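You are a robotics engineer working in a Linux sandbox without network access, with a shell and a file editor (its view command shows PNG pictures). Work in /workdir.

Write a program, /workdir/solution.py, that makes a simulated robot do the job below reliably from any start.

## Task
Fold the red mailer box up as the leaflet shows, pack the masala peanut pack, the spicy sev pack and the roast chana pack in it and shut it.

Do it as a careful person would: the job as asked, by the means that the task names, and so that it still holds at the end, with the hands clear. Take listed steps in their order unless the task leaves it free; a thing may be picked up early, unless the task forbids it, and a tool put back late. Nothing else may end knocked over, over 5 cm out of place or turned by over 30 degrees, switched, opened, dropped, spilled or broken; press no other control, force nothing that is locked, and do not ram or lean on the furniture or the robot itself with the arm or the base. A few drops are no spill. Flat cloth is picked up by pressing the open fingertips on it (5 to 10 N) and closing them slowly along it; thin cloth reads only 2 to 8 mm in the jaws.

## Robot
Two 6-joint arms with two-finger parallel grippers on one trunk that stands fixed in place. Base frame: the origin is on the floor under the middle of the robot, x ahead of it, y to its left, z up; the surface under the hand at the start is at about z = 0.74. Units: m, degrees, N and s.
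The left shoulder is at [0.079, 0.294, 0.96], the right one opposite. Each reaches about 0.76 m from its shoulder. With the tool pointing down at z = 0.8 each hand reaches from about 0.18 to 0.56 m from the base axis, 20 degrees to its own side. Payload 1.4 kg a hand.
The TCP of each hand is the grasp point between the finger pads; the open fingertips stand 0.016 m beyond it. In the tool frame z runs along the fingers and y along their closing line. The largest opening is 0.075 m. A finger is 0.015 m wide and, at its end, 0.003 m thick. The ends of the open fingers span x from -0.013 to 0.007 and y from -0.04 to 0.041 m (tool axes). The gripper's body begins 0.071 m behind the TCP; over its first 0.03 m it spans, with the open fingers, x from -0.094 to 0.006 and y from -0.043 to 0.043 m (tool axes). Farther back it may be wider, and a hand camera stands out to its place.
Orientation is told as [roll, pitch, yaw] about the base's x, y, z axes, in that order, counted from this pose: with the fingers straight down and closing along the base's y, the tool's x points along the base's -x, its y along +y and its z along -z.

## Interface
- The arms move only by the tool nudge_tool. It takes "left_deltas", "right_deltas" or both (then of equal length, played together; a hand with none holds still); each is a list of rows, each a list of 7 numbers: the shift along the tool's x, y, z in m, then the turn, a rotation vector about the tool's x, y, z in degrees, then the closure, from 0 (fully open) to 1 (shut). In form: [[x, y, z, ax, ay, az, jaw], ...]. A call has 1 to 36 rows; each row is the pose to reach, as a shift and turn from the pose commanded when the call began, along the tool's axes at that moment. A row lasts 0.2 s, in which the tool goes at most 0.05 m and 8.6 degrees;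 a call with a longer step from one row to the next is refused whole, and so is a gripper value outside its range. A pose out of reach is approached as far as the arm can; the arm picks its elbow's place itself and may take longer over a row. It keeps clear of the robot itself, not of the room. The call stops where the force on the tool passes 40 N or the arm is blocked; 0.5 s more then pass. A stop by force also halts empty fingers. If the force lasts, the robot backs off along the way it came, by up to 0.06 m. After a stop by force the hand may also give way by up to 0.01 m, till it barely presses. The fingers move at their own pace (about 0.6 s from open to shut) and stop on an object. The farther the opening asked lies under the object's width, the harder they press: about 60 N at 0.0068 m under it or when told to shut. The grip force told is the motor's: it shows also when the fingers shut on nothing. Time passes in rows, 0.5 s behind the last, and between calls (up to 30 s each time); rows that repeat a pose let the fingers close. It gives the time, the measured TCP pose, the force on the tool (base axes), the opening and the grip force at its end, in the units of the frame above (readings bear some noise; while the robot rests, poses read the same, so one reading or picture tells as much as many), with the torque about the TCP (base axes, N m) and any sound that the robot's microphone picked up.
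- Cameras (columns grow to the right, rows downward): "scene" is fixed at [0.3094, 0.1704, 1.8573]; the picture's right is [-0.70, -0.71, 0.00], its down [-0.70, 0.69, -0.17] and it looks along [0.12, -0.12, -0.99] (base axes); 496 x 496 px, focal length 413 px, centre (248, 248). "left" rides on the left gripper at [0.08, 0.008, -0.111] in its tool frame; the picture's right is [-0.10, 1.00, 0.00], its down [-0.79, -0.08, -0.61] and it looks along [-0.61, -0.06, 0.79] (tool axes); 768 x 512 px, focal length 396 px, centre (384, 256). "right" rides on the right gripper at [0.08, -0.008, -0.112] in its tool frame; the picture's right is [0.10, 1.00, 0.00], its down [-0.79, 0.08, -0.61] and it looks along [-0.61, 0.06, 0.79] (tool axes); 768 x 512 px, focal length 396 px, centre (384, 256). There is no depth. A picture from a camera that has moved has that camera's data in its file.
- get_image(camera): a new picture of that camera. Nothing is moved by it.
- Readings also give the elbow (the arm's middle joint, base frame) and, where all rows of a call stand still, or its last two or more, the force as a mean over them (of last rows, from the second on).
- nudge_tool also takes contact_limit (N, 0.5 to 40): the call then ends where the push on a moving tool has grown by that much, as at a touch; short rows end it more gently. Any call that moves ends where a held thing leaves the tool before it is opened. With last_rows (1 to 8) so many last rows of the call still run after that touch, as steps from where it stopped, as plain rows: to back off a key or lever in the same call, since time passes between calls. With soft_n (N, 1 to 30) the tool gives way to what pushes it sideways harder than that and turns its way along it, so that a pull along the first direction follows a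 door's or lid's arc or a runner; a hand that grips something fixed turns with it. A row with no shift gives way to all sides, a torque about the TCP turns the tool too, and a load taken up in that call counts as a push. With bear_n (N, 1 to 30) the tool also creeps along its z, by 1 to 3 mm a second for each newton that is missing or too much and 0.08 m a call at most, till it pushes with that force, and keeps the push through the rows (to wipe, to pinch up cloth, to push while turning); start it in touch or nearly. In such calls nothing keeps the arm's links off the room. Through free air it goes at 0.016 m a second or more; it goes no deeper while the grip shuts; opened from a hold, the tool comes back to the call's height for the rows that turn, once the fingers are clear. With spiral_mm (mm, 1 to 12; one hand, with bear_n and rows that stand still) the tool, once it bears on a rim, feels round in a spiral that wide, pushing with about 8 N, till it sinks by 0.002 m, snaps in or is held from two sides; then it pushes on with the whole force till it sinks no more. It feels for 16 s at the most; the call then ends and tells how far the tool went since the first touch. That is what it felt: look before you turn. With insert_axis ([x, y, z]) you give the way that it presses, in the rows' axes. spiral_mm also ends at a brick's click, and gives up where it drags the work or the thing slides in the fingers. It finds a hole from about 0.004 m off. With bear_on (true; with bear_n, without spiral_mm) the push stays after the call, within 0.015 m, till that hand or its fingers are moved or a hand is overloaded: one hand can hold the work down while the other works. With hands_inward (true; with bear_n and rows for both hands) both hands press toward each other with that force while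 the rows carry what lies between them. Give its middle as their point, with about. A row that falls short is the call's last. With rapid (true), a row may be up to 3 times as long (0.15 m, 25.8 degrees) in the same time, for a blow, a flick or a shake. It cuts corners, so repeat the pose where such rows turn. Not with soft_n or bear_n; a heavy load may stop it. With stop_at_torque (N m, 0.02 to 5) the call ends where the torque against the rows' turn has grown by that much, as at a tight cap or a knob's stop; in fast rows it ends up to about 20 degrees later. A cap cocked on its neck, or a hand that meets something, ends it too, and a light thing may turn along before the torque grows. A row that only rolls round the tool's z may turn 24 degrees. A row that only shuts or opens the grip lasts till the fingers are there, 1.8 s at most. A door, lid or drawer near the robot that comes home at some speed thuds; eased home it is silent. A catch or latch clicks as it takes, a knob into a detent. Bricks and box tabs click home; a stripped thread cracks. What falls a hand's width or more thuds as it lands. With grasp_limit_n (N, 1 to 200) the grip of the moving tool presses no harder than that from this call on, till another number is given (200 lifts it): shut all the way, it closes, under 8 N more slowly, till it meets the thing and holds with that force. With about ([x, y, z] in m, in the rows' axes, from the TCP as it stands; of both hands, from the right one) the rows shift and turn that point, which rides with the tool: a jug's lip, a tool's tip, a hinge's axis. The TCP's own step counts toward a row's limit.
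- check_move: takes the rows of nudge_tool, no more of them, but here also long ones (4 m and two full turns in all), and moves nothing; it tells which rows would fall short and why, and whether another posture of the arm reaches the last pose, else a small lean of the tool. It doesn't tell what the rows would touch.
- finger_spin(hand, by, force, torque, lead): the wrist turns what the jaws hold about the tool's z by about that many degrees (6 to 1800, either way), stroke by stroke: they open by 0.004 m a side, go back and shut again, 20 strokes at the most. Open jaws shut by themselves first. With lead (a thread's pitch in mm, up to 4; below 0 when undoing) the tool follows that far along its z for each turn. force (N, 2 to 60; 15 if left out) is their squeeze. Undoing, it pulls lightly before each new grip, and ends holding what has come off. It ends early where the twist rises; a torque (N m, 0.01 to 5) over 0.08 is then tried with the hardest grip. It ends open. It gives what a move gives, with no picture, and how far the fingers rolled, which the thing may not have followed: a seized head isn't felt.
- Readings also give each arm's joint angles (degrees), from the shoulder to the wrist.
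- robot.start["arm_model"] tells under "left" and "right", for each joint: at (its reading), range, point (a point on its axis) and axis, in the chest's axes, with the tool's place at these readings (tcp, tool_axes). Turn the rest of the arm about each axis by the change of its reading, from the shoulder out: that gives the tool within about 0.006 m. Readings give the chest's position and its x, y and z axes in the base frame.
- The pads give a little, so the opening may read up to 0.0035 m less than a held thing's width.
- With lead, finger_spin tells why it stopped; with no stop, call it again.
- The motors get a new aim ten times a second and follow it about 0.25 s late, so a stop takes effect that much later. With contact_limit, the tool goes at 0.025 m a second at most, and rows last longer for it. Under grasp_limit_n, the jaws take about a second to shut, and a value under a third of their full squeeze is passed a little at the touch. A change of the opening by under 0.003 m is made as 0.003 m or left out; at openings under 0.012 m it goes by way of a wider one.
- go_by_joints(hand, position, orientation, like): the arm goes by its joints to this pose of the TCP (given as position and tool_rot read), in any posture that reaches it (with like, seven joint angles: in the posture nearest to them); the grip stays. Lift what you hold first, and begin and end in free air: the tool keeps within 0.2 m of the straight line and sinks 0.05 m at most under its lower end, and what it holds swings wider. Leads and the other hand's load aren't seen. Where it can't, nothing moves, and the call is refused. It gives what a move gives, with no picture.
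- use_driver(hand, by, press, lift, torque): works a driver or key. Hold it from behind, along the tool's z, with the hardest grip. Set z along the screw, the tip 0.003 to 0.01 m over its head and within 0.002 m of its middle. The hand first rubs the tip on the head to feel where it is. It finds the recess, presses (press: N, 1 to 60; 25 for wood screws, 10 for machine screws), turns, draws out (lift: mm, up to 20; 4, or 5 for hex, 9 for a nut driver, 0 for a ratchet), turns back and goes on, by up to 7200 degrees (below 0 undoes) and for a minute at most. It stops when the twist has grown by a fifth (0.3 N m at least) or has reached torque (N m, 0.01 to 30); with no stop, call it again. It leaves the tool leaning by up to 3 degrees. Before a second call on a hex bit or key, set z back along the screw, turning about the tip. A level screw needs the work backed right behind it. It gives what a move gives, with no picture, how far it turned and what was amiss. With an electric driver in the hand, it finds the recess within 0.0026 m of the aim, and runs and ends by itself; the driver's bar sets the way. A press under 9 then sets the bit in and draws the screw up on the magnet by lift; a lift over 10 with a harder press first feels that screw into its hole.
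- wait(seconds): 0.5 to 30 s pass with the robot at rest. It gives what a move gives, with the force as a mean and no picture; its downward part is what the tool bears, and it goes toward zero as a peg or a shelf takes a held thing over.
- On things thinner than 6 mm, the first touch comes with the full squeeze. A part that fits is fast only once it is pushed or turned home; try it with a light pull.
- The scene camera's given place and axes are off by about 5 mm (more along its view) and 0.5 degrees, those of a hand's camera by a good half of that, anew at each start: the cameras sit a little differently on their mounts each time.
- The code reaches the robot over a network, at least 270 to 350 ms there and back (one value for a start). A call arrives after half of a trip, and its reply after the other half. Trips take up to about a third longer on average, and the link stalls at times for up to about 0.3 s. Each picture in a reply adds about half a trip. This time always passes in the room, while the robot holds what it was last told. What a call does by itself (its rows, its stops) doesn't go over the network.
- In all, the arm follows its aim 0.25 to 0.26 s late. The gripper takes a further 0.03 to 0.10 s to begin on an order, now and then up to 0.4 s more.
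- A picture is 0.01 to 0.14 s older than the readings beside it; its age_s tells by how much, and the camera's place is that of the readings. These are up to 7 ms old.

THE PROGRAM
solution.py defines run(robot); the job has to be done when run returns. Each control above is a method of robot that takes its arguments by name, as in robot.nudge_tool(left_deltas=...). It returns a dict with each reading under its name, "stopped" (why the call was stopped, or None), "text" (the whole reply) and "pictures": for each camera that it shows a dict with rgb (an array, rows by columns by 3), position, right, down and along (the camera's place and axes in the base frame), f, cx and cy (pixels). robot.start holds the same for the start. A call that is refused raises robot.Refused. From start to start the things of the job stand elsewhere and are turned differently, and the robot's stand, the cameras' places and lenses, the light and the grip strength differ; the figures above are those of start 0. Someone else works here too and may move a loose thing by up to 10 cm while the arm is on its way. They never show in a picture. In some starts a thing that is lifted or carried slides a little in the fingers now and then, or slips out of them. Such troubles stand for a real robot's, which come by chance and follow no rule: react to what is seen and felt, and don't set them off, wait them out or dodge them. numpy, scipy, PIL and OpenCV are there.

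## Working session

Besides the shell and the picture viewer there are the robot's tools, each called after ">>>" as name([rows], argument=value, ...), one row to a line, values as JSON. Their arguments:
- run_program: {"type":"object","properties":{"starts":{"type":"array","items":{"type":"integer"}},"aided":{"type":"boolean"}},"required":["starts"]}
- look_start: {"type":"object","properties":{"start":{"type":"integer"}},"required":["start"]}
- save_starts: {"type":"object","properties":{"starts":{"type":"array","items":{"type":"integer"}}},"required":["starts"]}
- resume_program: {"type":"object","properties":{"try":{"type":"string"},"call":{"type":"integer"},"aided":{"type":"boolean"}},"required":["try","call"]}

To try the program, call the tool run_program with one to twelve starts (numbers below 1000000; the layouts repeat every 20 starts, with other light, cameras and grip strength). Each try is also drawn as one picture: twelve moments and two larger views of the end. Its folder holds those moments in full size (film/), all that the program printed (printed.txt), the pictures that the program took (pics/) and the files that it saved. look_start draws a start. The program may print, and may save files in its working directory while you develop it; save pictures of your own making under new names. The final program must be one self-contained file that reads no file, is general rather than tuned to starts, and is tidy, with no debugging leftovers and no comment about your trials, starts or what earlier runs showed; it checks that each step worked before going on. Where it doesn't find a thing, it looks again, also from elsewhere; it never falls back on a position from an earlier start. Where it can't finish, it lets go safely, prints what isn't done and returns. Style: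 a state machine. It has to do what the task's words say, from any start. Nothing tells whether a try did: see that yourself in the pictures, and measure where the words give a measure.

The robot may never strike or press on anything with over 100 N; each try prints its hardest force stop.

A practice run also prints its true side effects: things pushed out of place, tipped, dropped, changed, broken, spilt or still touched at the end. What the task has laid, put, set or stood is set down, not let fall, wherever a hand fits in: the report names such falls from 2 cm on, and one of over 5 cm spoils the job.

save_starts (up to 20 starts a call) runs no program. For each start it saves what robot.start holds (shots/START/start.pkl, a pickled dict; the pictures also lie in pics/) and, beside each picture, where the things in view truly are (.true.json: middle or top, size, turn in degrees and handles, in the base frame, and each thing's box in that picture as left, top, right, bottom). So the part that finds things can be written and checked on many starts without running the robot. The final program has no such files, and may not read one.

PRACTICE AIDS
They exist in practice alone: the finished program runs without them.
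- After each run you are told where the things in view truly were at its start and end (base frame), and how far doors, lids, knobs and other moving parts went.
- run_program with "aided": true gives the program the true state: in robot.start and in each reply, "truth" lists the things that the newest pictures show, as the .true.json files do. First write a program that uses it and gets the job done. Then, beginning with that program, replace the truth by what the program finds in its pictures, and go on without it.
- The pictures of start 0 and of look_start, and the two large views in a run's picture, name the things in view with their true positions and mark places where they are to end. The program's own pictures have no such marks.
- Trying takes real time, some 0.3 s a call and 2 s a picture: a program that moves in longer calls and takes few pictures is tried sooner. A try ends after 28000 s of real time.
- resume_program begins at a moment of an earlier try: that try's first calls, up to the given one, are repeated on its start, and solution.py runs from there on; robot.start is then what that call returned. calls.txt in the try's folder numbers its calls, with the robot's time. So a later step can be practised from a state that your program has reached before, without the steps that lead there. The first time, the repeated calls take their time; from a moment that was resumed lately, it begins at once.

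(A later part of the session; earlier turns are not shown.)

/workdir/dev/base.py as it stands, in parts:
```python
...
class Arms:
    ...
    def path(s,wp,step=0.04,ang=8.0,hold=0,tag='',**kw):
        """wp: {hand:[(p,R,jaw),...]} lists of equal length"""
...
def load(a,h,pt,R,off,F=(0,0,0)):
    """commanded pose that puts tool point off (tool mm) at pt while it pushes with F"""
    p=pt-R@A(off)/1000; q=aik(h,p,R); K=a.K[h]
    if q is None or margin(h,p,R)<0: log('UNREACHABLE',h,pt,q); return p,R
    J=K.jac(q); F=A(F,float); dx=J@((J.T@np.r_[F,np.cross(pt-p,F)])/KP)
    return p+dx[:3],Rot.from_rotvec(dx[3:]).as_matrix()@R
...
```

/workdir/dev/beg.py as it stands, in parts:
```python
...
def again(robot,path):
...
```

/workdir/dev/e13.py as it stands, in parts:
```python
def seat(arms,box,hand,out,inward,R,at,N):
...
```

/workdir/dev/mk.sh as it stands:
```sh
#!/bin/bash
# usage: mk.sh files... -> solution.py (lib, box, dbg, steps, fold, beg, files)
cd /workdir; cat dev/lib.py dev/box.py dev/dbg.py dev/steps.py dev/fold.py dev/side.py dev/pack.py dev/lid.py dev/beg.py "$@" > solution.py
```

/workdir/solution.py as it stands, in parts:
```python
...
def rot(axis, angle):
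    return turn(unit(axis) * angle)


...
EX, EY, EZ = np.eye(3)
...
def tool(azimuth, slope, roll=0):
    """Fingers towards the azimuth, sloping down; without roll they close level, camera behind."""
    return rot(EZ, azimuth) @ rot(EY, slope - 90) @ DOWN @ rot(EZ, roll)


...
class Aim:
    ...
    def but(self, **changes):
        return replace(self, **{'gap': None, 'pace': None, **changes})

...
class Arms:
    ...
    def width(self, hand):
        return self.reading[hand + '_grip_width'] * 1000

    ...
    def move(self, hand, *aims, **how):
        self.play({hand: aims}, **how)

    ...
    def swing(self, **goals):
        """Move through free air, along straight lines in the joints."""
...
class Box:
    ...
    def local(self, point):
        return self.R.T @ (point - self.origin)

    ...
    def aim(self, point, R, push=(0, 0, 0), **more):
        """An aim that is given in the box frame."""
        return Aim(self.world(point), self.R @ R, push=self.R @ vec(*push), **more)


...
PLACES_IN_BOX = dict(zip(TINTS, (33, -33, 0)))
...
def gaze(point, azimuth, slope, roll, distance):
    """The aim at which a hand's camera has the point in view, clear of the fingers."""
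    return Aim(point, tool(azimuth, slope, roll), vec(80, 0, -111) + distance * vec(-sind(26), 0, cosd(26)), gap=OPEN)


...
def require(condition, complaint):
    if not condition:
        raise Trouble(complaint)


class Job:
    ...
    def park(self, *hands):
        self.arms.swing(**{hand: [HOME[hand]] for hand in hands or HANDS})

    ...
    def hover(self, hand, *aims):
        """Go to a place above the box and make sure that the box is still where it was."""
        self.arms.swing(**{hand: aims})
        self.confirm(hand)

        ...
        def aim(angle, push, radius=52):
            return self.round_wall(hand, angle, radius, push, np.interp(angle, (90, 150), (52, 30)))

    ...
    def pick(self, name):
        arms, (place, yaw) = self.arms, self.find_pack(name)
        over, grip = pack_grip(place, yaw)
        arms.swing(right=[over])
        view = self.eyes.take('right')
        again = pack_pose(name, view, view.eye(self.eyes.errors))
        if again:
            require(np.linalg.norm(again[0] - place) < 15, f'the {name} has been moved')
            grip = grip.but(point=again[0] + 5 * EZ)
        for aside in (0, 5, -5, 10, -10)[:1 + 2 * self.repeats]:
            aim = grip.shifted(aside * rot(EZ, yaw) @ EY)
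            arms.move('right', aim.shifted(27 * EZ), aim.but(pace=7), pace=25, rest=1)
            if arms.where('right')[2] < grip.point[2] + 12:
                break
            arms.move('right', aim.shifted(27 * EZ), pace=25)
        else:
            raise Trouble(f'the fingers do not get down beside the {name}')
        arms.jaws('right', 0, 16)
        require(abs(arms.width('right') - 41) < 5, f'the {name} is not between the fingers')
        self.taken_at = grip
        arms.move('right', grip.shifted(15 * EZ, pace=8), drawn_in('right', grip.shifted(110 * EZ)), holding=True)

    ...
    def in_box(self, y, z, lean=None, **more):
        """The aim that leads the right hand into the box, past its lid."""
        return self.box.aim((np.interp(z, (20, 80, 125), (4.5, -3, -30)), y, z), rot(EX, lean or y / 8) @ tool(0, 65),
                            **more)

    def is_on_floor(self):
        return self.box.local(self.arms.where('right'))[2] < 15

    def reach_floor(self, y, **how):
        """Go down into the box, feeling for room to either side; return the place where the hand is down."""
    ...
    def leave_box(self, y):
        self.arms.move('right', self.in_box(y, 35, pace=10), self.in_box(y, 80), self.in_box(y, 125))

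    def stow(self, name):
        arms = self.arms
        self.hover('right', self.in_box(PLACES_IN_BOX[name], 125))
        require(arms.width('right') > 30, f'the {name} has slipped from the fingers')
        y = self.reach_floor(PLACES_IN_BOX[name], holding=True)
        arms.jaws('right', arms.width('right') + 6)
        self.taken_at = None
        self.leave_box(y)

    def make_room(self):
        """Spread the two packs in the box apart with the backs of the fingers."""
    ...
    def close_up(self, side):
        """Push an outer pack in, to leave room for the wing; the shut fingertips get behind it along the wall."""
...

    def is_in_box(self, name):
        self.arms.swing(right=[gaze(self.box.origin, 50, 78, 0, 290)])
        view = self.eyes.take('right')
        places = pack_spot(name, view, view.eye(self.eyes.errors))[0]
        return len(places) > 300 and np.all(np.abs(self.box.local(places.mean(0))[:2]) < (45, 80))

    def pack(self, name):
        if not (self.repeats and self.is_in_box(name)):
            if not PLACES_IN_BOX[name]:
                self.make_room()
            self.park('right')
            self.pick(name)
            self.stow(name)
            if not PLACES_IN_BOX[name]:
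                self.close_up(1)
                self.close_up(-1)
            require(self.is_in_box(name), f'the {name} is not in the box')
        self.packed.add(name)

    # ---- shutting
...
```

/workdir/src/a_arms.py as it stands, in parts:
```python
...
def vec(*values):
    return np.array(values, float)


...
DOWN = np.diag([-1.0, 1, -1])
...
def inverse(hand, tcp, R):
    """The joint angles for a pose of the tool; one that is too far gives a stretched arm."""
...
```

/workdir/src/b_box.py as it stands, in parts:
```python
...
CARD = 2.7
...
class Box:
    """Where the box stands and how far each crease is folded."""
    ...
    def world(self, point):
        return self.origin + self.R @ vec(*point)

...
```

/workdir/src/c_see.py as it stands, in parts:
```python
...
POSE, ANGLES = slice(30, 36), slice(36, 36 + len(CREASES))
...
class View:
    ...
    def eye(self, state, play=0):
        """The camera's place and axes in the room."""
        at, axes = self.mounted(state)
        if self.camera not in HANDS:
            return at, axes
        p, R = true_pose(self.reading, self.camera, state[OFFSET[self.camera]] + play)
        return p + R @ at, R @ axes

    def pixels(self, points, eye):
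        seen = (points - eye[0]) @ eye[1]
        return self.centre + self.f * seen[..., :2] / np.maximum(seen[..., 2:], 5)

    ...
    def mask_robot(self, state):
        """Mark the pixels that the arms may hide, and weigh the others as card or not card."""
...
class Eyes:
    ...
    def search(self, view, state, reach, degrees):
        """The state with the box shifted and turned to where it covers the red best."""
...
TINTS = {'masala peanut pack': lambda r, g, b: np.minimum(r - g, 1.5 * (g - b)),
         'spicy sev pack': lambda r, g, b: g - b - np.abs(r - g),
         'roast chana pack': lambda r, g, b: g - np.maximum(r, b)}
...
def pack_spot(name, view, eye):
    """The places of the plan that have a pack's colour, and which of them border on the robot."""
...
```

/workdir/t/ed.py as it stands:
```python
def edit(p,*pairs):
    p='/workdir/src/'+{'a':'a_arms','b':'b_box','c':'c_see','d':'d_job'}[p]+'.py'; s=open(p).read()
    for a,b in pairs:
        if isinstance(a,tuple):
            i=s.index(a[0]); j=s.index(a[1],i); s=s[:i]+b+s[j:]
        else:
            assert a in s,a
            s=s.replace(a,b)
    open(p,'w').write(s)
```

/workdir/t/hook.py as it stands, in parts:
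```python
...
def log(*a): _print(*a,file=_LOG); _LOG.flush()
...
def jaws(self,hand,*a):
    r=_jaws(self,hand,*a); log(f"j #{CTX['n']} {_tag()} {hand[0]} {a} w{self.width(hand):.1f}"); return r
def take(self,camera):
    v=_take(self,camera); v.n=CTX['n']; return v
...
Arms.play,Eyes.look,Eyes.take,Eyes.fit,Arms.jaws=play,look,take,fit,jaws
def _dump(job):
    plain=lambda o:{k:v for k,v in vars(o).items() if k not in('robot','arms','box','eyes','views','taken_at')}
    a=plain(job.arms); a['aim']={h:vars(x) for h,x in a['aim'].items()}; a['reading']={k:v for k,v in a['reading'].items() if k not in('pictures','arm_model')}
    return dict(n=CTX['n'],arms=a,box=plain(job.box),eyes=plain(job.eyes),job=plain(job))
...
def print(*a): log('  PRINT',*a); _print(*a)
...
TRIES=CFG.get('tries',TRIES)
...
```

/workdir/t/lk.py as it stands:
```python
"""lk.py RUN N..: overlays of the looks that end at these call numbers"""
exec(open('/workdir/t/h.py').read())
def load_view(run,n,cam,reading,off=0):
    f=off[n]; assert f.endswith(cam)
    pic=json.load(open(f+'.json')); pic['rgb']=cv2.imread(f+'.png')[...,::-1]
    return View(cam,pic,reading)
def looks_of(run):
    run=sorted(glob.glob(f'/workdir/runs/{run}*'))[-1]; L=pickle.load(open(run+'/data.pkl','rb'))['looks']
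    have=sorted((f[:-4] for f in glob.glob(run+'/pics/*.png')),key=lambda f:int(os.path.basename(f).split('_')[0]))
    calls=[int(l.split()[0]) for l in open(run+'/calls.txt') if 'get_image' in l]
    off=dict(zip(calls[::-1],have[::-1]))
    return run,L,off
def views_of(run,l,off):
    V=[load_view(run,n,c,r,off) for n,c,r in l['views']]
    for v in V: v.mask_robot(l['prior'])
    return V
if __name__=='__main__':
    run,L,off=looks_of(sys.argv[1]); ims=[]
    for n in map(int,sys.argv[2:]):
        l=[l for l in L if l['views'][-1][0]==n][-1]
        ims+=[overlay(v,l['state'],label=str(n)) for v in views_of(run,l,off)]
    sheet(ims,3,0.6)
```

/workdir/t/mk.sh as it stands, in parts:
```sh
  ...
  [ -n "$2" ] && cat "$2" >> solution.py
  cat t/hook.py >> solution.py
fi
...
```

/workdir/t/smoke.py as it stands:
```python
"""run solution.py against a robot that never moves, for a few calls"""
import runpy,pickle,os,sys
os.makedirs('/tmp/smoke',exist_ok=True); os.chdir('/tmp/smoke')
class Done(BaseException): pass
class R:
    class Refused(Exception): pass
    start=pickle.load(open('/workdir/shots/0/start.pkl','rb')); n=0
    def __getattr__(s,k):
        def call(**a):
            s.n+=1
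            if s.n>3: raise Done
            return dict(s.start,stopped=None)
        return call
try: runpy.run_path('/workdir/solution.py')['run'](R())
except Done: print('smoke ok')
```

```bash
cd /workdir; cat > t/inb.py <<'EOF'
"""inb.py RUN..: the rear end of each pack as seen in the is_in_box pictures, against the truth"""
exec(open('/workdir/t/lk.py').read().split("if __name__")[0])
import re, multiprocessing as mp
def one(name):
    run,L,off=looks_of(name); out=[]; lines=open(run+'/log.txt').read().split('\n')
    if not L: return out
    for i,l in enumerate(lines):
        m=re.match(r's #(\d+) is_in_box',l)
        if not m: continue
        n=int(m[1])+1
        state=[x for x in lines[:i] if x.startswith('== ')][-1]; k=int(state.split()[1])
        if not 12<=k<=14: continue
        pack=list(TINTS)[k-12]; see=[x for x in lines[:i] if x.startswith('  SEE') and pack[:4]+'[' in x]
        before=[x for x in L if x['views'][-1][0]<n]
        if not before or not see: continue
        lk=before[-1]; rd=[r for _,c,r in lk['views'] if c=='right']
        if not rd: continue
        v0=load_view(run,[a for a,c,r in lk['views'] if c=='right'][0],'right',rd[0],off)
        pic=json.load(open(off[n]+'.json')); A=np.c_[pic['right'],pic['down'],pic['along']]
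        R=A@v0.seat[1].T; p=vec(*pic['position'])*1000-R@v0.seat[0]; q=inverse('right',p,R)
        r=dict(rd[0]); r['right_position']=p/1000; r['right_tool_rot']=Rotation.from_matrix(R@DOWN.T).as_euler('xyz',degrees=True)
        r['right_joint angles']=np.insert(q,2,0); r['right_grip_width']=0.075
        v=load_view(run,n,'right',r,off); e=lk['state'][:30]; v.mask_robot(e); box=Box(*lk['state'][POSE][:3])
        places,b=pack_spot(pack,v,v.eye(e))
        t=[int(x) for x in re.search(pack[:4]+r'\[([^\]]*)\]',see[-1])[1].split()]
        if len(places)<50: out.append((name,pack[:4],len(places),None,t)); continue
        loc=(places-box.origin)@box.R; rear=loc[loc[:,0]>loc[:,0].max()-12]
        out.append((name,pack[:4],len(places),vec(loc[:,0].max()-39,np.percentile(loc[:,0],99)-39,rear[:,1].mean(),b[loc[:,0]>loc[:,0].max()-3].mean()),t))
    return out
if __name__=='__main__':
    names=[os.path.basename(r) for a in sys.argv[1:] for r in sorted(glob.glob(f'/workdir/runs/{a}*')) if os.path.exists(r+'/data.pkl')]
    with mp.Pool(2) as p: R=[x for o in p.map(one,names) for x in o]
    for n,k,c,m,t in R: print(n[:3],n[9:],k,c,t,'' if m is None else f'dx{m[0]-t[0]:.1f} {m[1]-t[0]:.1f} dy{m[2]-t[1]:.1f} b{m[3]:.1f}')
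EOF
python t/inb.py 117 118 119 123 2>&1 | paste - - | column -t -s$'\t' | cut -c1-150
```

```text
bash: column: command not found
```

```bash
cd /workdir; python t/inb.py 117 118 119 123 > /tmp/inb.txt 2>&1; paste - - < /tmp/inb.txt | cut -c1-150
```

```text
118 44 masa 2660 [3, 33, 12] dx-1.0 -1.5 dy-0.1 b0.0	118 44 spic 2181 [2, -33, 12] dx-2.6 -3.5 dy1.7 b0.1
118 44 roas 1444 [-4, 0, 12] dx2.6 1.9 dy-0.9 b0.0	118 64 masa 2586 [1, 34, 12] dx0.9 -0.0 dy-1.0 b0.0
118 64 spic 0 [-61, -259, 17] 	118 64 spic 1990 [-6, -32, 12] dx-2.0 -2.7 dy0.5 b0.0
118 64 roas 1082 [-3, 4, 12] dx-16.9 -18.7 dy1.0 b0.0	118 67 masa 2388 [-6, 32, 12] dx2.4 1.6 dy-2.7 b0.0
118 67 spic 1965 [-8, -37, 12] dx0.2 -0.3 dy1.1 b0.0	118 67 roas 1184 [-8, -2, 12] dx4.7 3.0 dy-14.4 b0.0
118 70 masa 2598 [-4, 17, 12] dx7.1 6.3 dy0.6 b0.0	118 70 spic 0 [-102, -228, 17] 
118 70 spic 2055 [-5, -35, 12] dx2.3 1.6 dy-0.1 b0.1	118 70 roas 1663 [-4, 0, 12] dx9.9 9.1 dy2.7 b0.0
118 72 masa 2550 [-3, 34, 12] dx2.0 1.3 dy-0.9 b0.0	118 72 spic 0 [-88, -197, 17] 
118 72 spic 2049 [-7, -33, 12] dx0.3 -0.2 dy0.7 b0.0	118 72 roas 1389 [-5, -1, 12] dx4.4 3.4 dy-1.7 b0.0
118 73 masa 2633 [-6, 32, 12] dx1.8 0.9 dy-3.1 b0.0	118 73 spic 2090 [-8, -34, 12] dx0.5 -0.4 dy-1.6 b0.1
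118 73 roas 1554 [-4, -1, 12] dx5.1 4.2 dy-1.3 b0.0	118 74 masa 2641 [-2, 29, 12] dx1.6 0.9 dy0.0 b0.0
118 74 spic 0 [-111, -227, 17] 	118 74 spic 2033 [-6, -36, 12] dx0.1 -0.4 dy1.7 b0.0
118 74 roas 1435 [1, 0, 12] dx5.0 4.0 dy-5.0 b0.0	118 75 masa 2528 [-2, 31, 12] dx-0.2 -0.9 dy-1.1 b0.0
118 75 spic 2105 [-1, -36, 12] dx-1.1 -1.7 dy0.6 b0.0	118 75 roas 1281 [-4, -4, 12] dx1.9 0.6 dy-14.5 b0.0
119 44 roas 1493 [1, -13, 12] dx7.1 5.4 dy2.3 b0.0	119 64 roas 1118 [-6, -10, 12] dx5.9 4.5 dy-15.1 b0.0
119 76 roas 1504 [-6, -10, 12] dx12.2 10.8 dy-3.9 b0.0	119 77 roas 1529 [2, -14, 12] dx2.0 0.8 dy-2.1 b0.0
119 78 roas 1541 [-1, -15, 12] dx0.0 -1.0 dy-1.4 b0.0	119 79 roas 1283 [-5, -5, 12] dx5.2 4.3 dy-12.2 b0.0
123 44 masa 2766 [9, 33, 12] dx-3.1 -3.6 dy0.5 b0.0	123 44 spic 2094 [-3, -32, 12] dx-3.0 -3.4 dy0.7 b0.0
123 44 roas 1495 [2, 0, 12] dx-2.8 -3.7 dy-15.5 b0.0	123 64 masa 2627 [5, 32, 12] dx-1.2 -2.2 dy-1.2 b0.0
123 64 spic 2029 [-4, -33, 12] dx-2.8 -3.4 dy0.3 b0.0	123 64 roas 1041 [-2, 0, 12] dx-19.7 -21.6 dy2.1 b0.0
123 76 masa 2599 [-2, 34, 12] dx1.4 0.5 dy-1.1 b0.0	123 76 spic 2016 [-5, -33, 12] dx0.8 0.2 dy0.4 b0.0
123 76 roas 1503 [-5, 1, 12] dx0.8 0.1 dy-8.1 b0.0	123 77 masa 2854 [2, 33, 12] dx2.8 1.9 dy-0.3 b0.0
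123 77 spic 2200 [-1, -31, 12] dx0.9 0.1 dy-1.3 b0.1	123 77 roas 1535 [2, -1, 12] dx-1.2 -2.0 dy-8.8 b0.0
123 80 masa 2680 [0, 34, 12] dx1.3 0.4 dy-0.2 b0.0	123 80 spic 2079 [-2, -34, 12] dx-0.1 -0.8 dy1.4 b0.1
123 80 roas 1655 [1, 0, 12] dx-1.7 -2.4 dy-3.3 b0.0	123 81 masa 2616 [2, 33, 12] dx-0.5 -1.2 dy0.1 b0.0
123 81 spic 2173 [4, -31, 12] dx-3.1 -4.1 dy-0.8 b0.1	123 81 roas 1462 [5, 2, 12] dx-3.1 -4.7 dy-17.5 b0.0
```

```bash
cd /workdir; python - <<'EOF'
import sys; sys.path.insert(0,'t')
s=open('t/inb.py').read()
s=s.replace("        t=[int(x)","""        if os.environ.get('DRAW'):
            im=np.clip(v.rgb,0,255).astype(np.uint8)[...,::-1].copy()
            for u in v.pixels(places[::3],v.eye(e)).astype(int): im[u[1],u[0]]=(255,0,255)
            cv2.imwrite(f'/tmp/inb_{name}_{pack[:4]}.png',cv2.resize(im[60:360,220:620],None,fx=1.4,fy=1.4))
        t=[int(x)""")
open('t/inb.py','w').write(s)
EOF
rm -f /tmp/inb_*; DRAW=1 python t/inb.py 123_start64 123_start81 123_start44 >/dev/null; python - <<'EOF'
import cv2,glob,numpy as np
f=sorted(glob.glob('/tmp/inb_*roas.png'))
cv2.imwrite('/tmp/v.png',np.hstack([cv2.imread(x) for x in f]))
EOF
```

```text
(no output)
```

View /tmp/v.png

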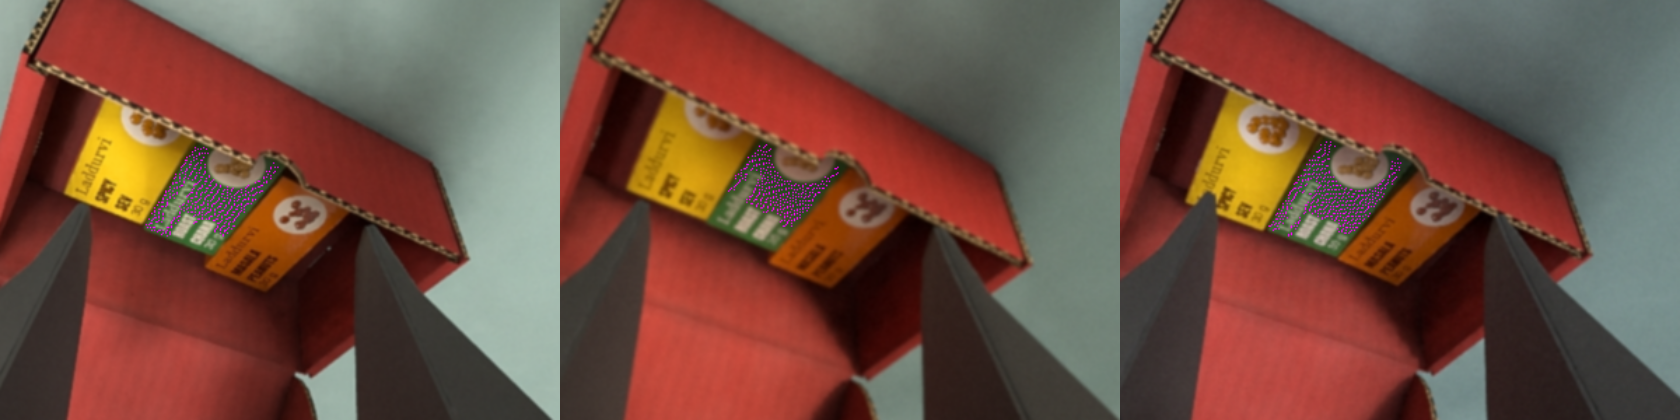

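```bash
cd /workdir; cp -r src keep/src_126b 2>/dev/null; sed -n 58,82p src/b_box.py; python - <<'EOF'
import sys; sys.path.insert(0,'t')
open('src/c_see.py','a').write('''

def pack_in_box(name, view, eye, box):
    """The middle of a pack in the box's frame, or None if it is not in there.

    The front wall hides one end; the other is where the red of the card begins behind it.
    """
    places = (pack_spot(name, view, eye)[0] - box.origin) @ box.R
    if len(places) < 300 or np.any(np.abs(places.mean(0)[:2]) > (45, 80)):
        return None
    y = np.percentile(places[:, 1], 99) - 20
    lane = np.array([[box.world((x, y + aside, CARD + 18)) for x in range(60)] for aside in range(-14, 15, 2)])
    red = cv2.remap(view.red, view.pixels(lane, eye).astype(np.float32), None, cv2.INTER_LINEAR)
    return np.sum(np.median(red, 0) < 0.42) - 39, y
''')
s=open('t/inb.py').read()
s=s[:s.index("        if len(places)<50")]+'''        out.append((name,pack[:4],len(places),pack_in_box(pack,v,v.eye(e),box),t))
    return out
if __name__=='__main__':
    names=[os.path.basename(r) for a in sys.argv[1:] for r in sorted(glob.glob(f'/workdir/runs/{a}*')) if os.path.exists(r+'/data.pkl')]
    with mp.Pool(2) as p: R=[x for o in p.map(one,names) for x in o]
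    for n,k,c,m,t in R: print(n[:3],n[9:],k,t[:2],'' if m is None else f'd {m[0]-t[0]:.0f} {m[1]-t[1]:.0f}')
'''
open('t/inb.py','w').write(s)
EOF
cat t/h.py | head -5 | cut -c1-200; python t/inb.py 118 123 124 125 > /tmp/inb.txt 2>&1; paste - - - - < /tmp/inb.txt | cut -c1-150
```

```text
class Box:
    """Where the box stands and how far each crease is folded."""

    def __init__(self, x, y, yaw):
        self.angles = dict.fromkeys(CREASES, 0.0)
        self.place(x, y, yaw)

    def place(self, x, y, yaw):
        self.pose, self.origin, self.R = vec(x, y, yaw), vec(x, y, TABLE), rot(EZ, yaw)

    def world(self, point):
        return self.origin + self.R @ vec(*point)

    def local(self, point):
        return self.R.T @ (point - self.origin)

    def panel(self, name, angles=()):
        """The frame of a panel, with some creases taken to be folded otherwise."""
        return fold({**self.angles, **dict(angles)})[name]

    def aim(self, point, R, push=(0, 0, 0), **more):
        """An aim that is given in the box frame."""
        return Aim(self.world(point), self.R @ R, push=self.R @ vec(*push), **more)
"""offline harness for the final-form source"""
import sys,pickle,glob,json,os,time
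for f in sorted(glob.glob('/workdir/src/*.py')): exec(compile(open(f).read(),f,'exec'))
np.set_printoptions(precision=1,suppress=True,linewidth=200)
TN={'front wall':'front','back wall':'back','lid':'lid','tuck flap':'tuck'}
118 44 masa [3, 33] d 1 1	118 44 spic [2, -33] d 2 1	118 44 roas [-4, 0] d 8 5	118 64 masa [1, 34] d 3 0
118 64 spic [-61, -259] 	118 64 spic [-6, -32] d 3 1	118 64 roas [-3, 4] d 7 -3	118 67 masa [-6, 32] d 5 -1
118 67 spic [-8, -37] d 5 1	118 67 roas [-8, -2] d 10 1	118 70 masa [-4, 17] d 9 2	118 70 spic [-102, -228] 
118 70 spic [-5, -35] d 7 -0	118 70 roas [-4, 0] d 15 6	118 72 masa [-3, 34] d 4 0	118 72 spic [-88, -197] 
118 72 spic [-7, -33] d 5 1	118 72 roas [-5, -1] d 10 10	118 73 masa [-6, 32] d 4 -2	118 73 spic [-8, -34] d 5 -2
118 73 roas [-4, -1] d 11 5	118 74 masa [-2, 29] d 4 1	118 74 spic [-111, -227] 	118 74 spic [-6, -36] d 5 2
118 74 roas [1, 0] d 11 7	118 75 masa [-2, 31] d 2 0	118 75 spic [-1, -36] d 3 1	118 75 roas [-4, -4] d 8 0
123 44 masa [9, 33] d 0 2	123 44 spic [-3, -32] d 2 1	123 44 roas [2, 0] d 3 -2	123 64 masa [5, 32] d 1 -0
123 64 spic [-4, -33] d 2 1	123 64 roas [-2, 0] d 4 -3	123 76 masa [-2, 34] d 3 1	123 76 spic [-5, -33] d 5 1
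123 76 roas [-5, 1] d 6 -2	123 77 masa [2, 33] d 5 1	123 77 spic [-1, -31] d 5 -2	123 77 roas [2, -1] d 4 -2
123 80 masa [0, 34] d 3 1	123 80 spic [-2, -34] d 4 2	123 80 roas [1, 0] d 4 -1	123 81 masa [2, 33] d 2 1
123 81 spic [4, -31] d 1 -2	123 81 roas [5, 2] d 3 -3	125 79 roas [16, -249] 	125 79 roas [20, -248] 
125 79 roas [20, -248] d -16 245			
```

```bash
cd /workdir; sed -i 's/np.median(red, 0) < 0.42) - 39, y/np.median(red, 0) < 0.35) - 40, y/' src/c_see.py; python t/inb.py 123 > /tmp/inb.txt 2>&1; paste - - - < /tmp/inb.txt | cut -c1-150; sed -n 193,330p src/a_arms.py
```

```text
123 44 masa [9, 33] d -2 2	123 44 spic [-3, -32] d 0 1	123 44 roas [2, 0] d 2 -2
123 64 masa [5, 32] d -1 -0	123 64 spic [-4, -33] d 0 1	123 64 roas [-2, 0] d 2 -3
123 76 masa [-2, 34] d 2 1	123 76 spic [-5, -33] d 4 1	123 76 roas [-5, 1] d 4 -2
123 77 masa [2, 33] d 3 1	123 77 spic [-1, -31] d 4 -2	123 77 roas [2, -1] d 3 -2
123 80 masa [0, 34] d 2 1	123 80 spic [-2, -34] d 3 2	123 80 roas [1, 0] d 2 -1
123 81 masa [2, 33] d 0 1	123 81 spic [4, -31] d 0 -2	123 81 roas [5, 2] d 1 -3
class Arms:
    """Moves the two soft arms by aims in true room coordinates."""

    def __init__(self, robot):
        self.robot, self.reading = robot, robot.start
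        self.offset = {hand: np.zeros(6) for hand in HANDS}
        self.sent = {hand: read_pose(self.reading, hand) for hand in HANDS}
        self.gap = {hand: min(OPEN, self.width(hand)) for hand in HANDS}
        self.aim = {hand: Aim(*self.sent[hand], at=(0, 0, 0)) for hand in HANDS}
        self.unsure, self.clicks = set(HANDS), 0

    def width(self, hand):
        return self.reading[hand + '_grip_width'] * 1000

    def here(self, hand, **changes):
        """The hand's last aim, moved to where the hand has got to and without a push."""
        p, R = true_pose(self.reading, hand, self.offset[hand])
        return self.aim[hand].but(**{'point': p + R @ self.aim[hand].at, 'push': (0, 0, 0), **changes})

    def where(self, hand):
        return self.here(hand).point

    def joints(self, hand, aim):
        """Joint angles for an aim; at a joint's limit the tool leans so as to keep to the point."""
        low, high = JOINT_LOW + self.offset[hand], JOINT_HIGH + self.offset[hand]
        low[2] = 20
        q = inverse(hand, aim.tcp, aim.R)
        if np.all((low < q) & (q < high)):
            return q

        def miss(q):
            p, R = forward(hand, q)[:2]
            return np.r_[p + R @ aim.at - aim.point, 0.5 * turn_of(R @ aim.R.T)]

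        best = least_squares(miss, np.clip(q, low + 1, high - 1), bounds=(low, high), xtol=1e-4)
        if np.linalg.norm(best.fun[3:]) > 0.5 * 20:
            raise Trouble(f'the {hand} hand cannot reach {aim.point.round()}')
        return best.x

    def command(self, hand, aim):
        """The pose to ask for, so that the joints give way to the aim under its push."""
        q = self.joints(hand, aim)
        _, _, points, axes = forward(hand, q)
        give = np.degrees(np.cross(axes, aim.point - points) @ aim.push / JOINT_STIFFNESS)
        return forward(hand, np.clip(q + give - self.offset[hand], JOINT_LOW, JOINT_HIGH))[:2]

    def rows(self, hand, aims, pace, bend):
        """The poses and openings, row by row, that lead through the aims."""
        rows = [(*self.sent[hand], self.gap[hand])]
        for aim in aims:
            (p0, R0, gap), (p, R) = rows[-1], self.command(hand, aim)
            count = max(1, np.linalg.norm(p - p0) / (aim.pace or pace), np.linalg.norm(turn_of(R0.T @ R)) / bend)
            rows += between(rows[-1], (p, R, gap if aim.gap is None else aim.gap), int(np.ceil(count)))
        return rows[1:]

    def play(self, paths, pace=40, bend=8, rest=0, **options):
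        """Take the hands through their aims side by side."""
        rows = {hand: self.rows(hand, aims, pace, bend) for hand, aims in paths.items()}
        self.aim.update({hand: aims[-1] for hand, aims in paths.items()})
        count = max(map(len, rows.values())) + rest
        self.send({hand: path + path[-1:] * (count - len(path)) for hand, path in rows.items()}, **options)

    def nudge(self, rows, **options):
        """Make one call of the rows, and return why it was stopped, if it was."""
        deltas = {}
        for hand, path in rows.items():
            p0, R0 = self.sent[hand]
            deltas[hand + '_deltas'] = [
                np.r_[R0.T @ (p - p0) / 1000, turn_of(R0.T @ R), np.clip(1 - gap / OPEN, 0, 1)].tolist()
                for p, R, gap in path]
        try:
            self.reading = self.robot.nudge_tool(**deltas, **options)
        except self.robot.Refused as refusal:
            raise Trouble(f'a move was refused: {refusal}')
        self.clicks += str(self.reading.get('heard')).count('click')
        misses = re.findall(r'short by ([\d.]+) m and ([\d.]+) degrees', self.reading['text'])
        if misses:
            self.unsure |= set(rows)
        too_far = any(float(way) > 0.02 or float(angle) > 8 for way, angle in misses)
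        return self.reading['stopped'] or 'a pose is out of reach' * too_far

    def send(self, rows, holding=False, **options):
        """Send rows; a stop is trouble, unless card merely slid from between the fingers."""
        while count := min(MOST_ROWS, *map(len, rows.values())):
            stop = self.nudge({hand: path[:count] for hand, path in rows.items()}, **options)
            slid = 'left the tool' in stop and not holding and re.search(r'row (\d+)', stop)
            if slid:
                count, holding = max(1, int(slid[1])), True
            for hand, path in rows.items():
                *self.sent[hand], self.gap[hand] = path[count - 1]
                rows[hand] = path[count:]
            if stop:
                meant, self.sent = self.sent, {hand: read_pose(self.reading, hand) for hand in HANDS}
                self.unsure |= set(HANDS)
                if not slid:
                    raise Trouble(stop)
                for hand in sorted(HANDS, key=rows.__contains__):
                    self.resume(hand, meant[hand])

    def resume(self, hand, pose):
        """A stop takes the push off both hands; give one its command back."""
        count = 3 + int(np.linalg.norm(pose[0] - self.sent[hand][0]) / 12)
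        self.send({hand: between((*self.sent[hand], self.gap[hand]), (*pose, self.gap[hand]), count)}, holding=True)

    def move(self, hand, *aims, **how):
        self.play({hand: aims}, **how)

    def jaws(self, hand, gap, force=200):
        """Open or shut the fingers where they are, and wait for them."""
        self.send({hand: [(*self.sent[hand], gap)]}, grasp_limit_n=force)

    def settle(self, hand):
        """Command the pose that the hand has, so that later shifts count from a known pose."""
        p, R = read_pose(self.reading, hand)
        angles = Rotation.from_matrix(R @ DOWN).as_euler('xyz', degrees=True)
        try:
            self.reading = self.robot.go_by_joints(
                hand=hand, position=(p / 1000).tolist(), orientation=angles.tolist(),
                like=list(self.reading[hand + '_joint angles']))
        except self.robot.Refused:
            return
        self.sent[hand] = p, R
        self.unsure.discard(hand)

    def swing(self, **goals):
        """Move through free air, along straight lines in the joints."""
        paths = {}
        for hand, aims in goals.items():
            if hand in self.unsure:
                self.settle(hand)
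            q0, paths[hand] = inverse(hand, *self.sent[hand]) + self.offset[hand], []
            for aim in aims:
                q, (p0, R0) = self.joints(hand, aim), forward(hand, q0)[:2]
                n = int(np.ceil(max(1, np.linalg.norm(aim.tcp - p0) / 38, np.abs(q - q0).max() / 10,
                                    np.linalg.norm(turn_of(R0.T @ aim.R)) / 7.4)))
                paths[hand] += [Aim(*forward(hand, q0 + (q - q0) * k / n)[:2], (0, 0, 0), gap=aim.gap)
                                for k in range(1, n)] + [aim]
                q0 = q
```

```bash
cd /workdir; python - <<'EOF'
import sys; sys.path.insert(0,'t')
from ed import edit
edit('d',
('''    def stow(self, name):
        arms = self.arms
        self.hover('right', self.in_box(PLACES_IN_BOX[name], 125))
        require(arms.width('right') > 30, f'the {name} has slipped from the fingers')
        y = self.reach_floor(PLACES_IN_BOX[name], holding=True)
        arms.jaws('right', arms.width('right') + 6)
        self.taken_at = None
        self.leave_box(y)
''','''    def on_floor(self, x, y):
        return self.box.aim((x, y, CARD + 5), rot(EX, y / 8) @ tool(0, 65), pace=5)

    def release(self, y):
        """Slide the pack in the fingers back, away from where the tuck flap comes down, and leave it there."""
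        if self.is_on_floor():
            self.arms.move('right', self.on_floor(9, y), rest=1)
        self.arms.jaws('right', self.arms.width('right') + 6)
        self.taken_at = None
        self.leave_box(y)

    def stow(self, name):
        self.hover('right', self.in_box(PLACES_IN_BOX[name], 125))
        require(self.arms.width('right') > 30, f'the {name} has slipped from the fingers')
        self.release(self.reach_floor(PLACES_IN_BOX[name], holding=True))

    def set_back(self, x, y):
        """Take a new hold of a pack that lies too near the front wall."""
        self.hover('right', self.in_box(y, 125, gap=50))
        y = self.reach_floor(y)
        if self.is_on_floor():
            self.arms.move('right', self.on_floor(x, y), rest=1)
            self.arms.jaws('right', 0, 16)
        self.release(y)
'''),
('''    def is_in_box(self, name):
        self.arms.swing(right=[gaze(self.box.origin, 50, 78, 0, 290)])
        view = self.eyes.take('right')
        places = pack_spot(name, view, view.eye(self.eyes.errors))[0]
        return len(places) > 300 and np.all(np.abs(self.box.local(places.mean(0))[:2]) < (45, 80))

    def pack(self, name):
        if not (self.repeats and self.is_in_box(name)):
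            if not PLACES_IN_BOX[name]:
                self.make_room()
            self.park('right')
            self.pick(name)
            self.stow(name)
            if not PLACES_IN_BOX[name]:
                self.close_up(1)
                self.close_up(-1)
            require(self.is_in_box(name), f'the {name} is not in the box')
        self.packed.add(name)
''','''    def find_in_box(self, name):
        self.arms.swing(right=[gaze(self.box.origin, 50, 78, 0, 290)])
        view = self.eyes.take('right')
        return pack_in_box(name, view, view.eye(self.eyes.errors), self.box)

    def pack(self, name):
        is_middle, place = not PLACES_IN_BOX[name], self.repeats and self.find_in_box(name)
        if not place:
            if is_middle:
                self.make_room()
            self.park('right')
            self.pick(name)
            self.stow(name)
            place = self.find_in_box(name)
            require(place, f'the {name} is not in the box')
        if place[0] < -5 and self.repeats < TRIES - 1:
            self.set_back(*place)
            return
        if is_middle:
            self.close_up(1)
            self.close_up(-1)
        self.packed.add(name)
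'''))
h=open('t/hook.py').read()
h=h.replace("def _dump(job):","""_pib=pack_in_box
def pack_in_box(*a):
    r=_pib(*a); log('  PLACE',a[0][:4],r and np.round(r)); return r
def _dump(job):""")
open('t/hook.py','w').write(h)
EOF
cat t/mk.sh; cat t/dryall.sh; t/mk.sh "dict(packs=1,peek={'leave_box':'scene','close_up':'scene'})"; python -c "import ast;ast.parse(open('solution.py').read())"
```

```text
#!/bin/bash
# mk.sh "dict(last=3, resume=('076_start0',4), peek={'flick':'hand'})" [extra.py] -> solution.py with hooks;  mk.sh final -> without
cd /workdir; cat src/*.py > solution.py
if [ "$1" != final ]; then
  printf "\n\nCFG=%s\nJOB0=%d\n" "${1:-{\}}" $(cat src/[abc]*.py | wc -l) >> solution.py
  [ -n "$2" ] && cat "$2" >> solution.py
  cat t/hook.py >> solution.py
fi
python -c "compile(open('solution.py').read(),'s','exec')"
python t/smoke.py
#!/bin/bash
cd /workdir; (FAST=1 python t/dry.py 0,1,2,3,4,5,6,7,8,9 $@ > /tmp/d1.txt &  FAST=1 python t/dry.py 10,11,12,13,14,15,16,17,18,19 $@ > /tmp/d2.txt; wait)
cat /tmp/d1.txt /tmp/d2.txt | python -c "
import sys,re,collections
B=collections.defaultdict(list)
for l in sys.stdin:
    p=l.split(); m=re.findall(r'(\S+-(?:pack|tray)):(\d+)',l)
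    for k,v in m: B[p[1],k].append((int(v),int(p[0])))
    for k in('MARGIN','GAP','CHEST'):
        for v in re.findall(k+r'\(?(-?\d+)',l): B[p[1],k].append((int(v),int(p[0])))
    if 'TROUBLE' in l or p[1]=='shove': print(l.strip())
for k,v in B.items():
    if min(v)[0]<(28 if k[1]=='GAP' else 3 if k[1]=='MARGIN' else 10): print(*k,sorted(v)[:3])
"
smoke ok
```

```bash
cd /workdir; python - <<'EOF'
s=open('solution.py').read()
old="grip = grip.but(point=again[0] + 5 * EZ)"
assert s.count(old)==1
s=s.replace(old,"al = rot(EZ, yaw) @ EX; grip = grip.but(point=again[0] + 5 * EZ + al * np.sign(al @ grip.R[:, 2]) * {'m': 20, 's': 0, 'r': 18}[name[0]])")
open('solution.py','w').write(s)
EOF
python t/smoke.py
```

```text
smoke ok
```

>>> run_program(starts=[82,87], aided=true)

```text
start 82: the program ran to its end; ended at 913 s after 490 calls; force stops 0; side effects: none; picture: runs/127_start82/film.png
truly, at the start (base frame, m): red mailer box middle [0.372, 0.15, 0.741], turned -62.0 degrees; masala peanut pack middle [0.359, -0.179, 0.757], turned -78.0 degrees; red mailer box inside top [0.376, 0.152, 0.743], turned -62.0 degrees; spicy sev pack middle [0.432, -0.159, 0.757], turned -75.0 degrees; roast chana pack middle [0.506, -0.14, 0.757], turned -72.0 degrees; pack tray middle [0.432, -0.159, 0.747], turned -75.0 degrees; red mailer box front wall middle [0.294, 0.109, 0.741], turned to 0.0 degrees (shut 90.0, open 0.0); red mailer box right front ear middle [0.348, 0.008, 0.741], turned to -0.0 degrees (shut 90.0, open 0.0); red mailer box right inner wall middle [0.464, -0.024, 0.741], turned to 0.0 degrees (shut 90.0, open 0.0); red mailer box left front ear middle [0.241, 0.211, 0.741], turned to -0.0 degrees (shut 90.0, open 0.0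); red mailer box left outer wall middle [0.314, 0.262, 0.741], turned to -0.0 degrees (shut 90.0, open 0.0); red mailer box right wall top middle [0.448, 0.007, 0.741], turned to 0.0 degrees (shut 90.0, open 0.0); red mailer box left wall top middle [0.297, 0.293, 0.741], turned to 0.0 degrees (shut 90.0, open 0.0); red mailer box right outer wall middle [0.431, 0.039, 0.741], turned to -0.0 degrees (shut 90.0, open 0.0); red mailer box back wall middle [0.451, 0.192, 0.741], turned to -0.0 degrees (shut 90.0, open 0.0); red mailer box left back ear middle [0.396, 0.293, 0.741], turned to 0.0 degrees (shut 90.0, open 0.0)
truly, at the end (base frame, m): red mailer box middle [0.396, 0.062, 0.741], turned -66.0 degrees; pack tray middle [0.433, -0.159, 0.747], turned -75.0 degrees; red mailer box right wall top middle [0.433, -0.02, 0.807], turned to 80.9 degrees (shut 90.0, open 0.0); red mailer box right outer wall middle [0.435, -0.023, 0.774], turned to 89.6 degrees (shut 90.0, open 0.0); red mailer box right inner wall middle [0.432, -0.016, 0.776], turned to 98.3 degrees (shut 90.0, open 0.0); red mailer box right lid wing middle [0.43, -0.01, 0.78], turned to 94.7 degrees (shut 90.0, open 0.0); red mailer box front wall middle [0.344, 0.039, 0.774], turned to 89.2 degrees (shut 90.0, open 0.0); red mailer box tuck flap middle [0.347, 0.04, 0.773], turned to 88.4 degrees (shut 90.0, open 0.0); red mailer box lid middle [0.396, 0.063, 0.804], turned to 91.2 degrees (shut 90.0, open 0.0); red mailer box left wall top middle [0.359, 0.145, 0.807], turned to 81.8 degrees (shut 90.0, open 0.0); red mailer box left outer wall middle [0.357, 0.148, 0.774], turned to 89.6 degrees (shut 90.0, open 0.0); red mailer box left inner wall middle [0.36, 0.141, 0.775], turned to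 97.5 degrees (shut 90.0, open 0.0); red mailer box left lid wing middle [0.363, 0.138, 0.78], turned to 89.9 degrees (shut 90.0, open 0.0); red mailer box back wall middle [0.447, 0.086, 0.774], turned to 91.1 degrees (shut 90.0, open 0.0)
truly, parts that move: red mailer box front wall turns from 90 (shut) to 0 (open) degrees: 0 at the start, 0 to 160.8 on the way, 89.2 at the end; red mailer box right front ear turns from 90 (shut) to 0 (open) degrees: -0 at the start, -76.3 to 168.2 on the way, 89.5 at the end; red mailer box right inner wall turns from 90 (shut) to 0 (open) degrees: 0 at the start, 0 to 108.4 on the way, 98.3 at the end; red mailer box left front ear turns from 90 (shut) to 0 (open) degrees: -0 at the start, -76.3 to 165.8 on the way, 89.5 at the end; red mailer box left outer wall turns from 90 (shut) to 0 (open) degrees: -0 at the start, -0 to 90.4 on the way, 89.6 at the end; red mailer box right wall top turns from 90 (shut) to 0 (open) degrees: 0 at the start, 0 to 98.5 on the way, 80.9 at the end; red mailer box left wall top turns from 90 (shut) to 0 (open) degrees: 0 at the start, 0 to 97.4 on the way, 81.8 at the end; red mailer box right outer wall turns from 90 (shut) to 0 (open) degrees: -0 at the start, -0 to 90.4 on the way, 89.6 at the end
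The box is folded, packed and shut.

start 87: the program ran to its end; ended at 756 s after 381 calls; force stops 0; side effects: none; picture: runs/127_start87/film.png
truly, at the start (base frame, m): red mailer box middle [0.391, 0.178, 0.741], turned -72.0 degrees; masala peanut pack middle [0.331, -0.153, 0.757], turned -117.0 degrees; red mailer box inside top [0.395, 0.18, 0.743], turned -72.0 degrees; spicy sev pack middle [0.401, -0.184, 0.757], turned -114.0 degrees; roast chana pack middle [0.47, -0.215, 0.757], turned -111.0 degrees; pack tray middle [0.401, -0.184, 0.747], turned -114.0 degrees; red mailer box front wall middle [0.306, 0.151, 0.741], turned to 0.0 degrees (shut 90.0, open 0.0); red mailer box right front ear middle [0.343, 0.042, 0.741], turned to -0.0 degrees (shut 90.0, open 0.0); red mailer box right outer wall middle [0.43, 0.059, 0.741], turned to -0.0 degrees (shut 90.0, open 0.0); red mailer box right wall top middle [0.441, 0.024, 0.741], turned to 0.0 degrees (shut 90.0, open 0.0); red mailer box left front ear middle [0.272, 0.261, 0.741], turned to -0.0 degrees (shut 90.0, open 0.0); red mailer box right inner wall middle [0.451, -0.009, 0.741], turned to 0.0 degrees (shut 90.0, open 0.0); red mailer box back wall middle [0.476, 0.206, 0.741], turned to -0.0 degrees (shut 90.0, open 0.0); red mailer box left outer wall middle [0.352, 0.298, 0.741], turned to -0.0 degrees (shut 90.0, open 0.0); red mailer box right back ear middle [0.51, 0.096, 0.741], turned to 0.0 degrees (shut 90.0, open 0.0); red mailer box left wall top middle [0.341, 0.333, 0.741], turned to 0.0 degrees (shut 90.0, open 0.0)
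truly, at the end (base frame, m): red mailer box middle [0.275, -0.014, 0.792], turned -59.0 degrees; masala peanut pack middle [0.331, -0.153, 0.757], turned -117.0 degrees; red mailer box inside top [0.277, -0.013, 0.789], turned -59.0 degrees; spicy sev pack middle [0.401, -0.184, 0.757], turned -114.0 degrees; roast chana pack middle [0.47, -0.215, 0.757], turned -111.0 degrees; red mailer box right outer wall middle [0.348, -0.079, 0.806], turned to 89.6 degrees (shut 90.0, open 0.0); red mailer box right inner wall middle [0.346, -0.072, 0.806], turned to 98.9 degrees (shut 90.0, open 0.0); red mailer box right wall top middle [0.372, -0.06, 0.82], turned to 80.4 degrees (shut 90.0, open 0.0); pack tray middle [0.4, -0.184, 0.747], turned -114.0 degrees; red mailer box front wall middle [0.278, -0.012, 0.857], turned to 89.4 degrees (shut 90.0, open 0.0); red mailer box right back ear middle [0.357, -0.069, 0.777], turned to 89.5 degrees (shut 90.0, open 0.0); red mailer box right lid wing middle [0.439, -0.01, 0.778], turned to 90.6 degrees (shut 90.0, open 0.0); red mailer box back wall middle [0.32, 0.014, 0.755], turned to 90.2 degrees (shut 90.0, open 0.0); red mailer box left outer wall middle [0.251, 0.081, 0.806], turned to 89.6 degrees (shut 90.0, open 0.0); red mailer box left wall top middle [0.278, 0.094, 0.82], turned to 82.0 degrees (shut 90.0, open 0.0); red mailer box lid middle [0.391, 0.057, 0.755], turned to -40.4 degrees (shut 90.0, open 0.0)
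truly, parts that move: red mailer box front wall turns from 90 (shut) to 0 (open) degrees: 0 at the start, -0.2 to 161 on the way, 89.4 at the end; red mailer box right front ear turns from 90 (shut) to 0 (open) degrees: -0 at the start, -77.2 to 168.5 on the way, 89.5 at the end; red mailer box right outer wall turns from 90 (shut) to 0 (open) degrees: -0 at the start, -0 to 90.4 on the way, 89.6 at the end; red mailer box right wall top turns from 90 (shut) to 0 (open) degrees: 0 at the start, 0 to 98.4 on the way, 80.4 at the end; red mailer box left front ear turns from 90 (shut) to 0 (open) degrees: -0 at the start, -77.2 to 164.4 on the way, 89.5 at the end; red mailer box right inner wall turns from 90 (shut) to 0 (open) degrees: 0 at the start, 0 to 108.3 on the way, 98.9 at the end; red mailer box back wall turns from 90 (shut) to 0 (open) degrees: -0 at the start, -0 to 160.5 on the way, 90.2 at the end; red mailer box left outer wall turns from 90 (shut) to 0 (open) degrees: -0 at the start, -0 to 90.4 on the way, 89.6 at the end
Trouble while trying to crease the tuck flap: the box is not to be made out
Trouble while trying to back off: the box is not to be made out
Trouble while trying to back off: the box is not to be made out
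Trouble while trying to back off: the box is not to be made out
Trouble while trying to back off: the box is not to be made out
Trouble while trying to back off: the box is not to be made out
Not done: pack the masala peanut pack, pack the spicy sev pack, pack the roast chana pack, shut the lid
```

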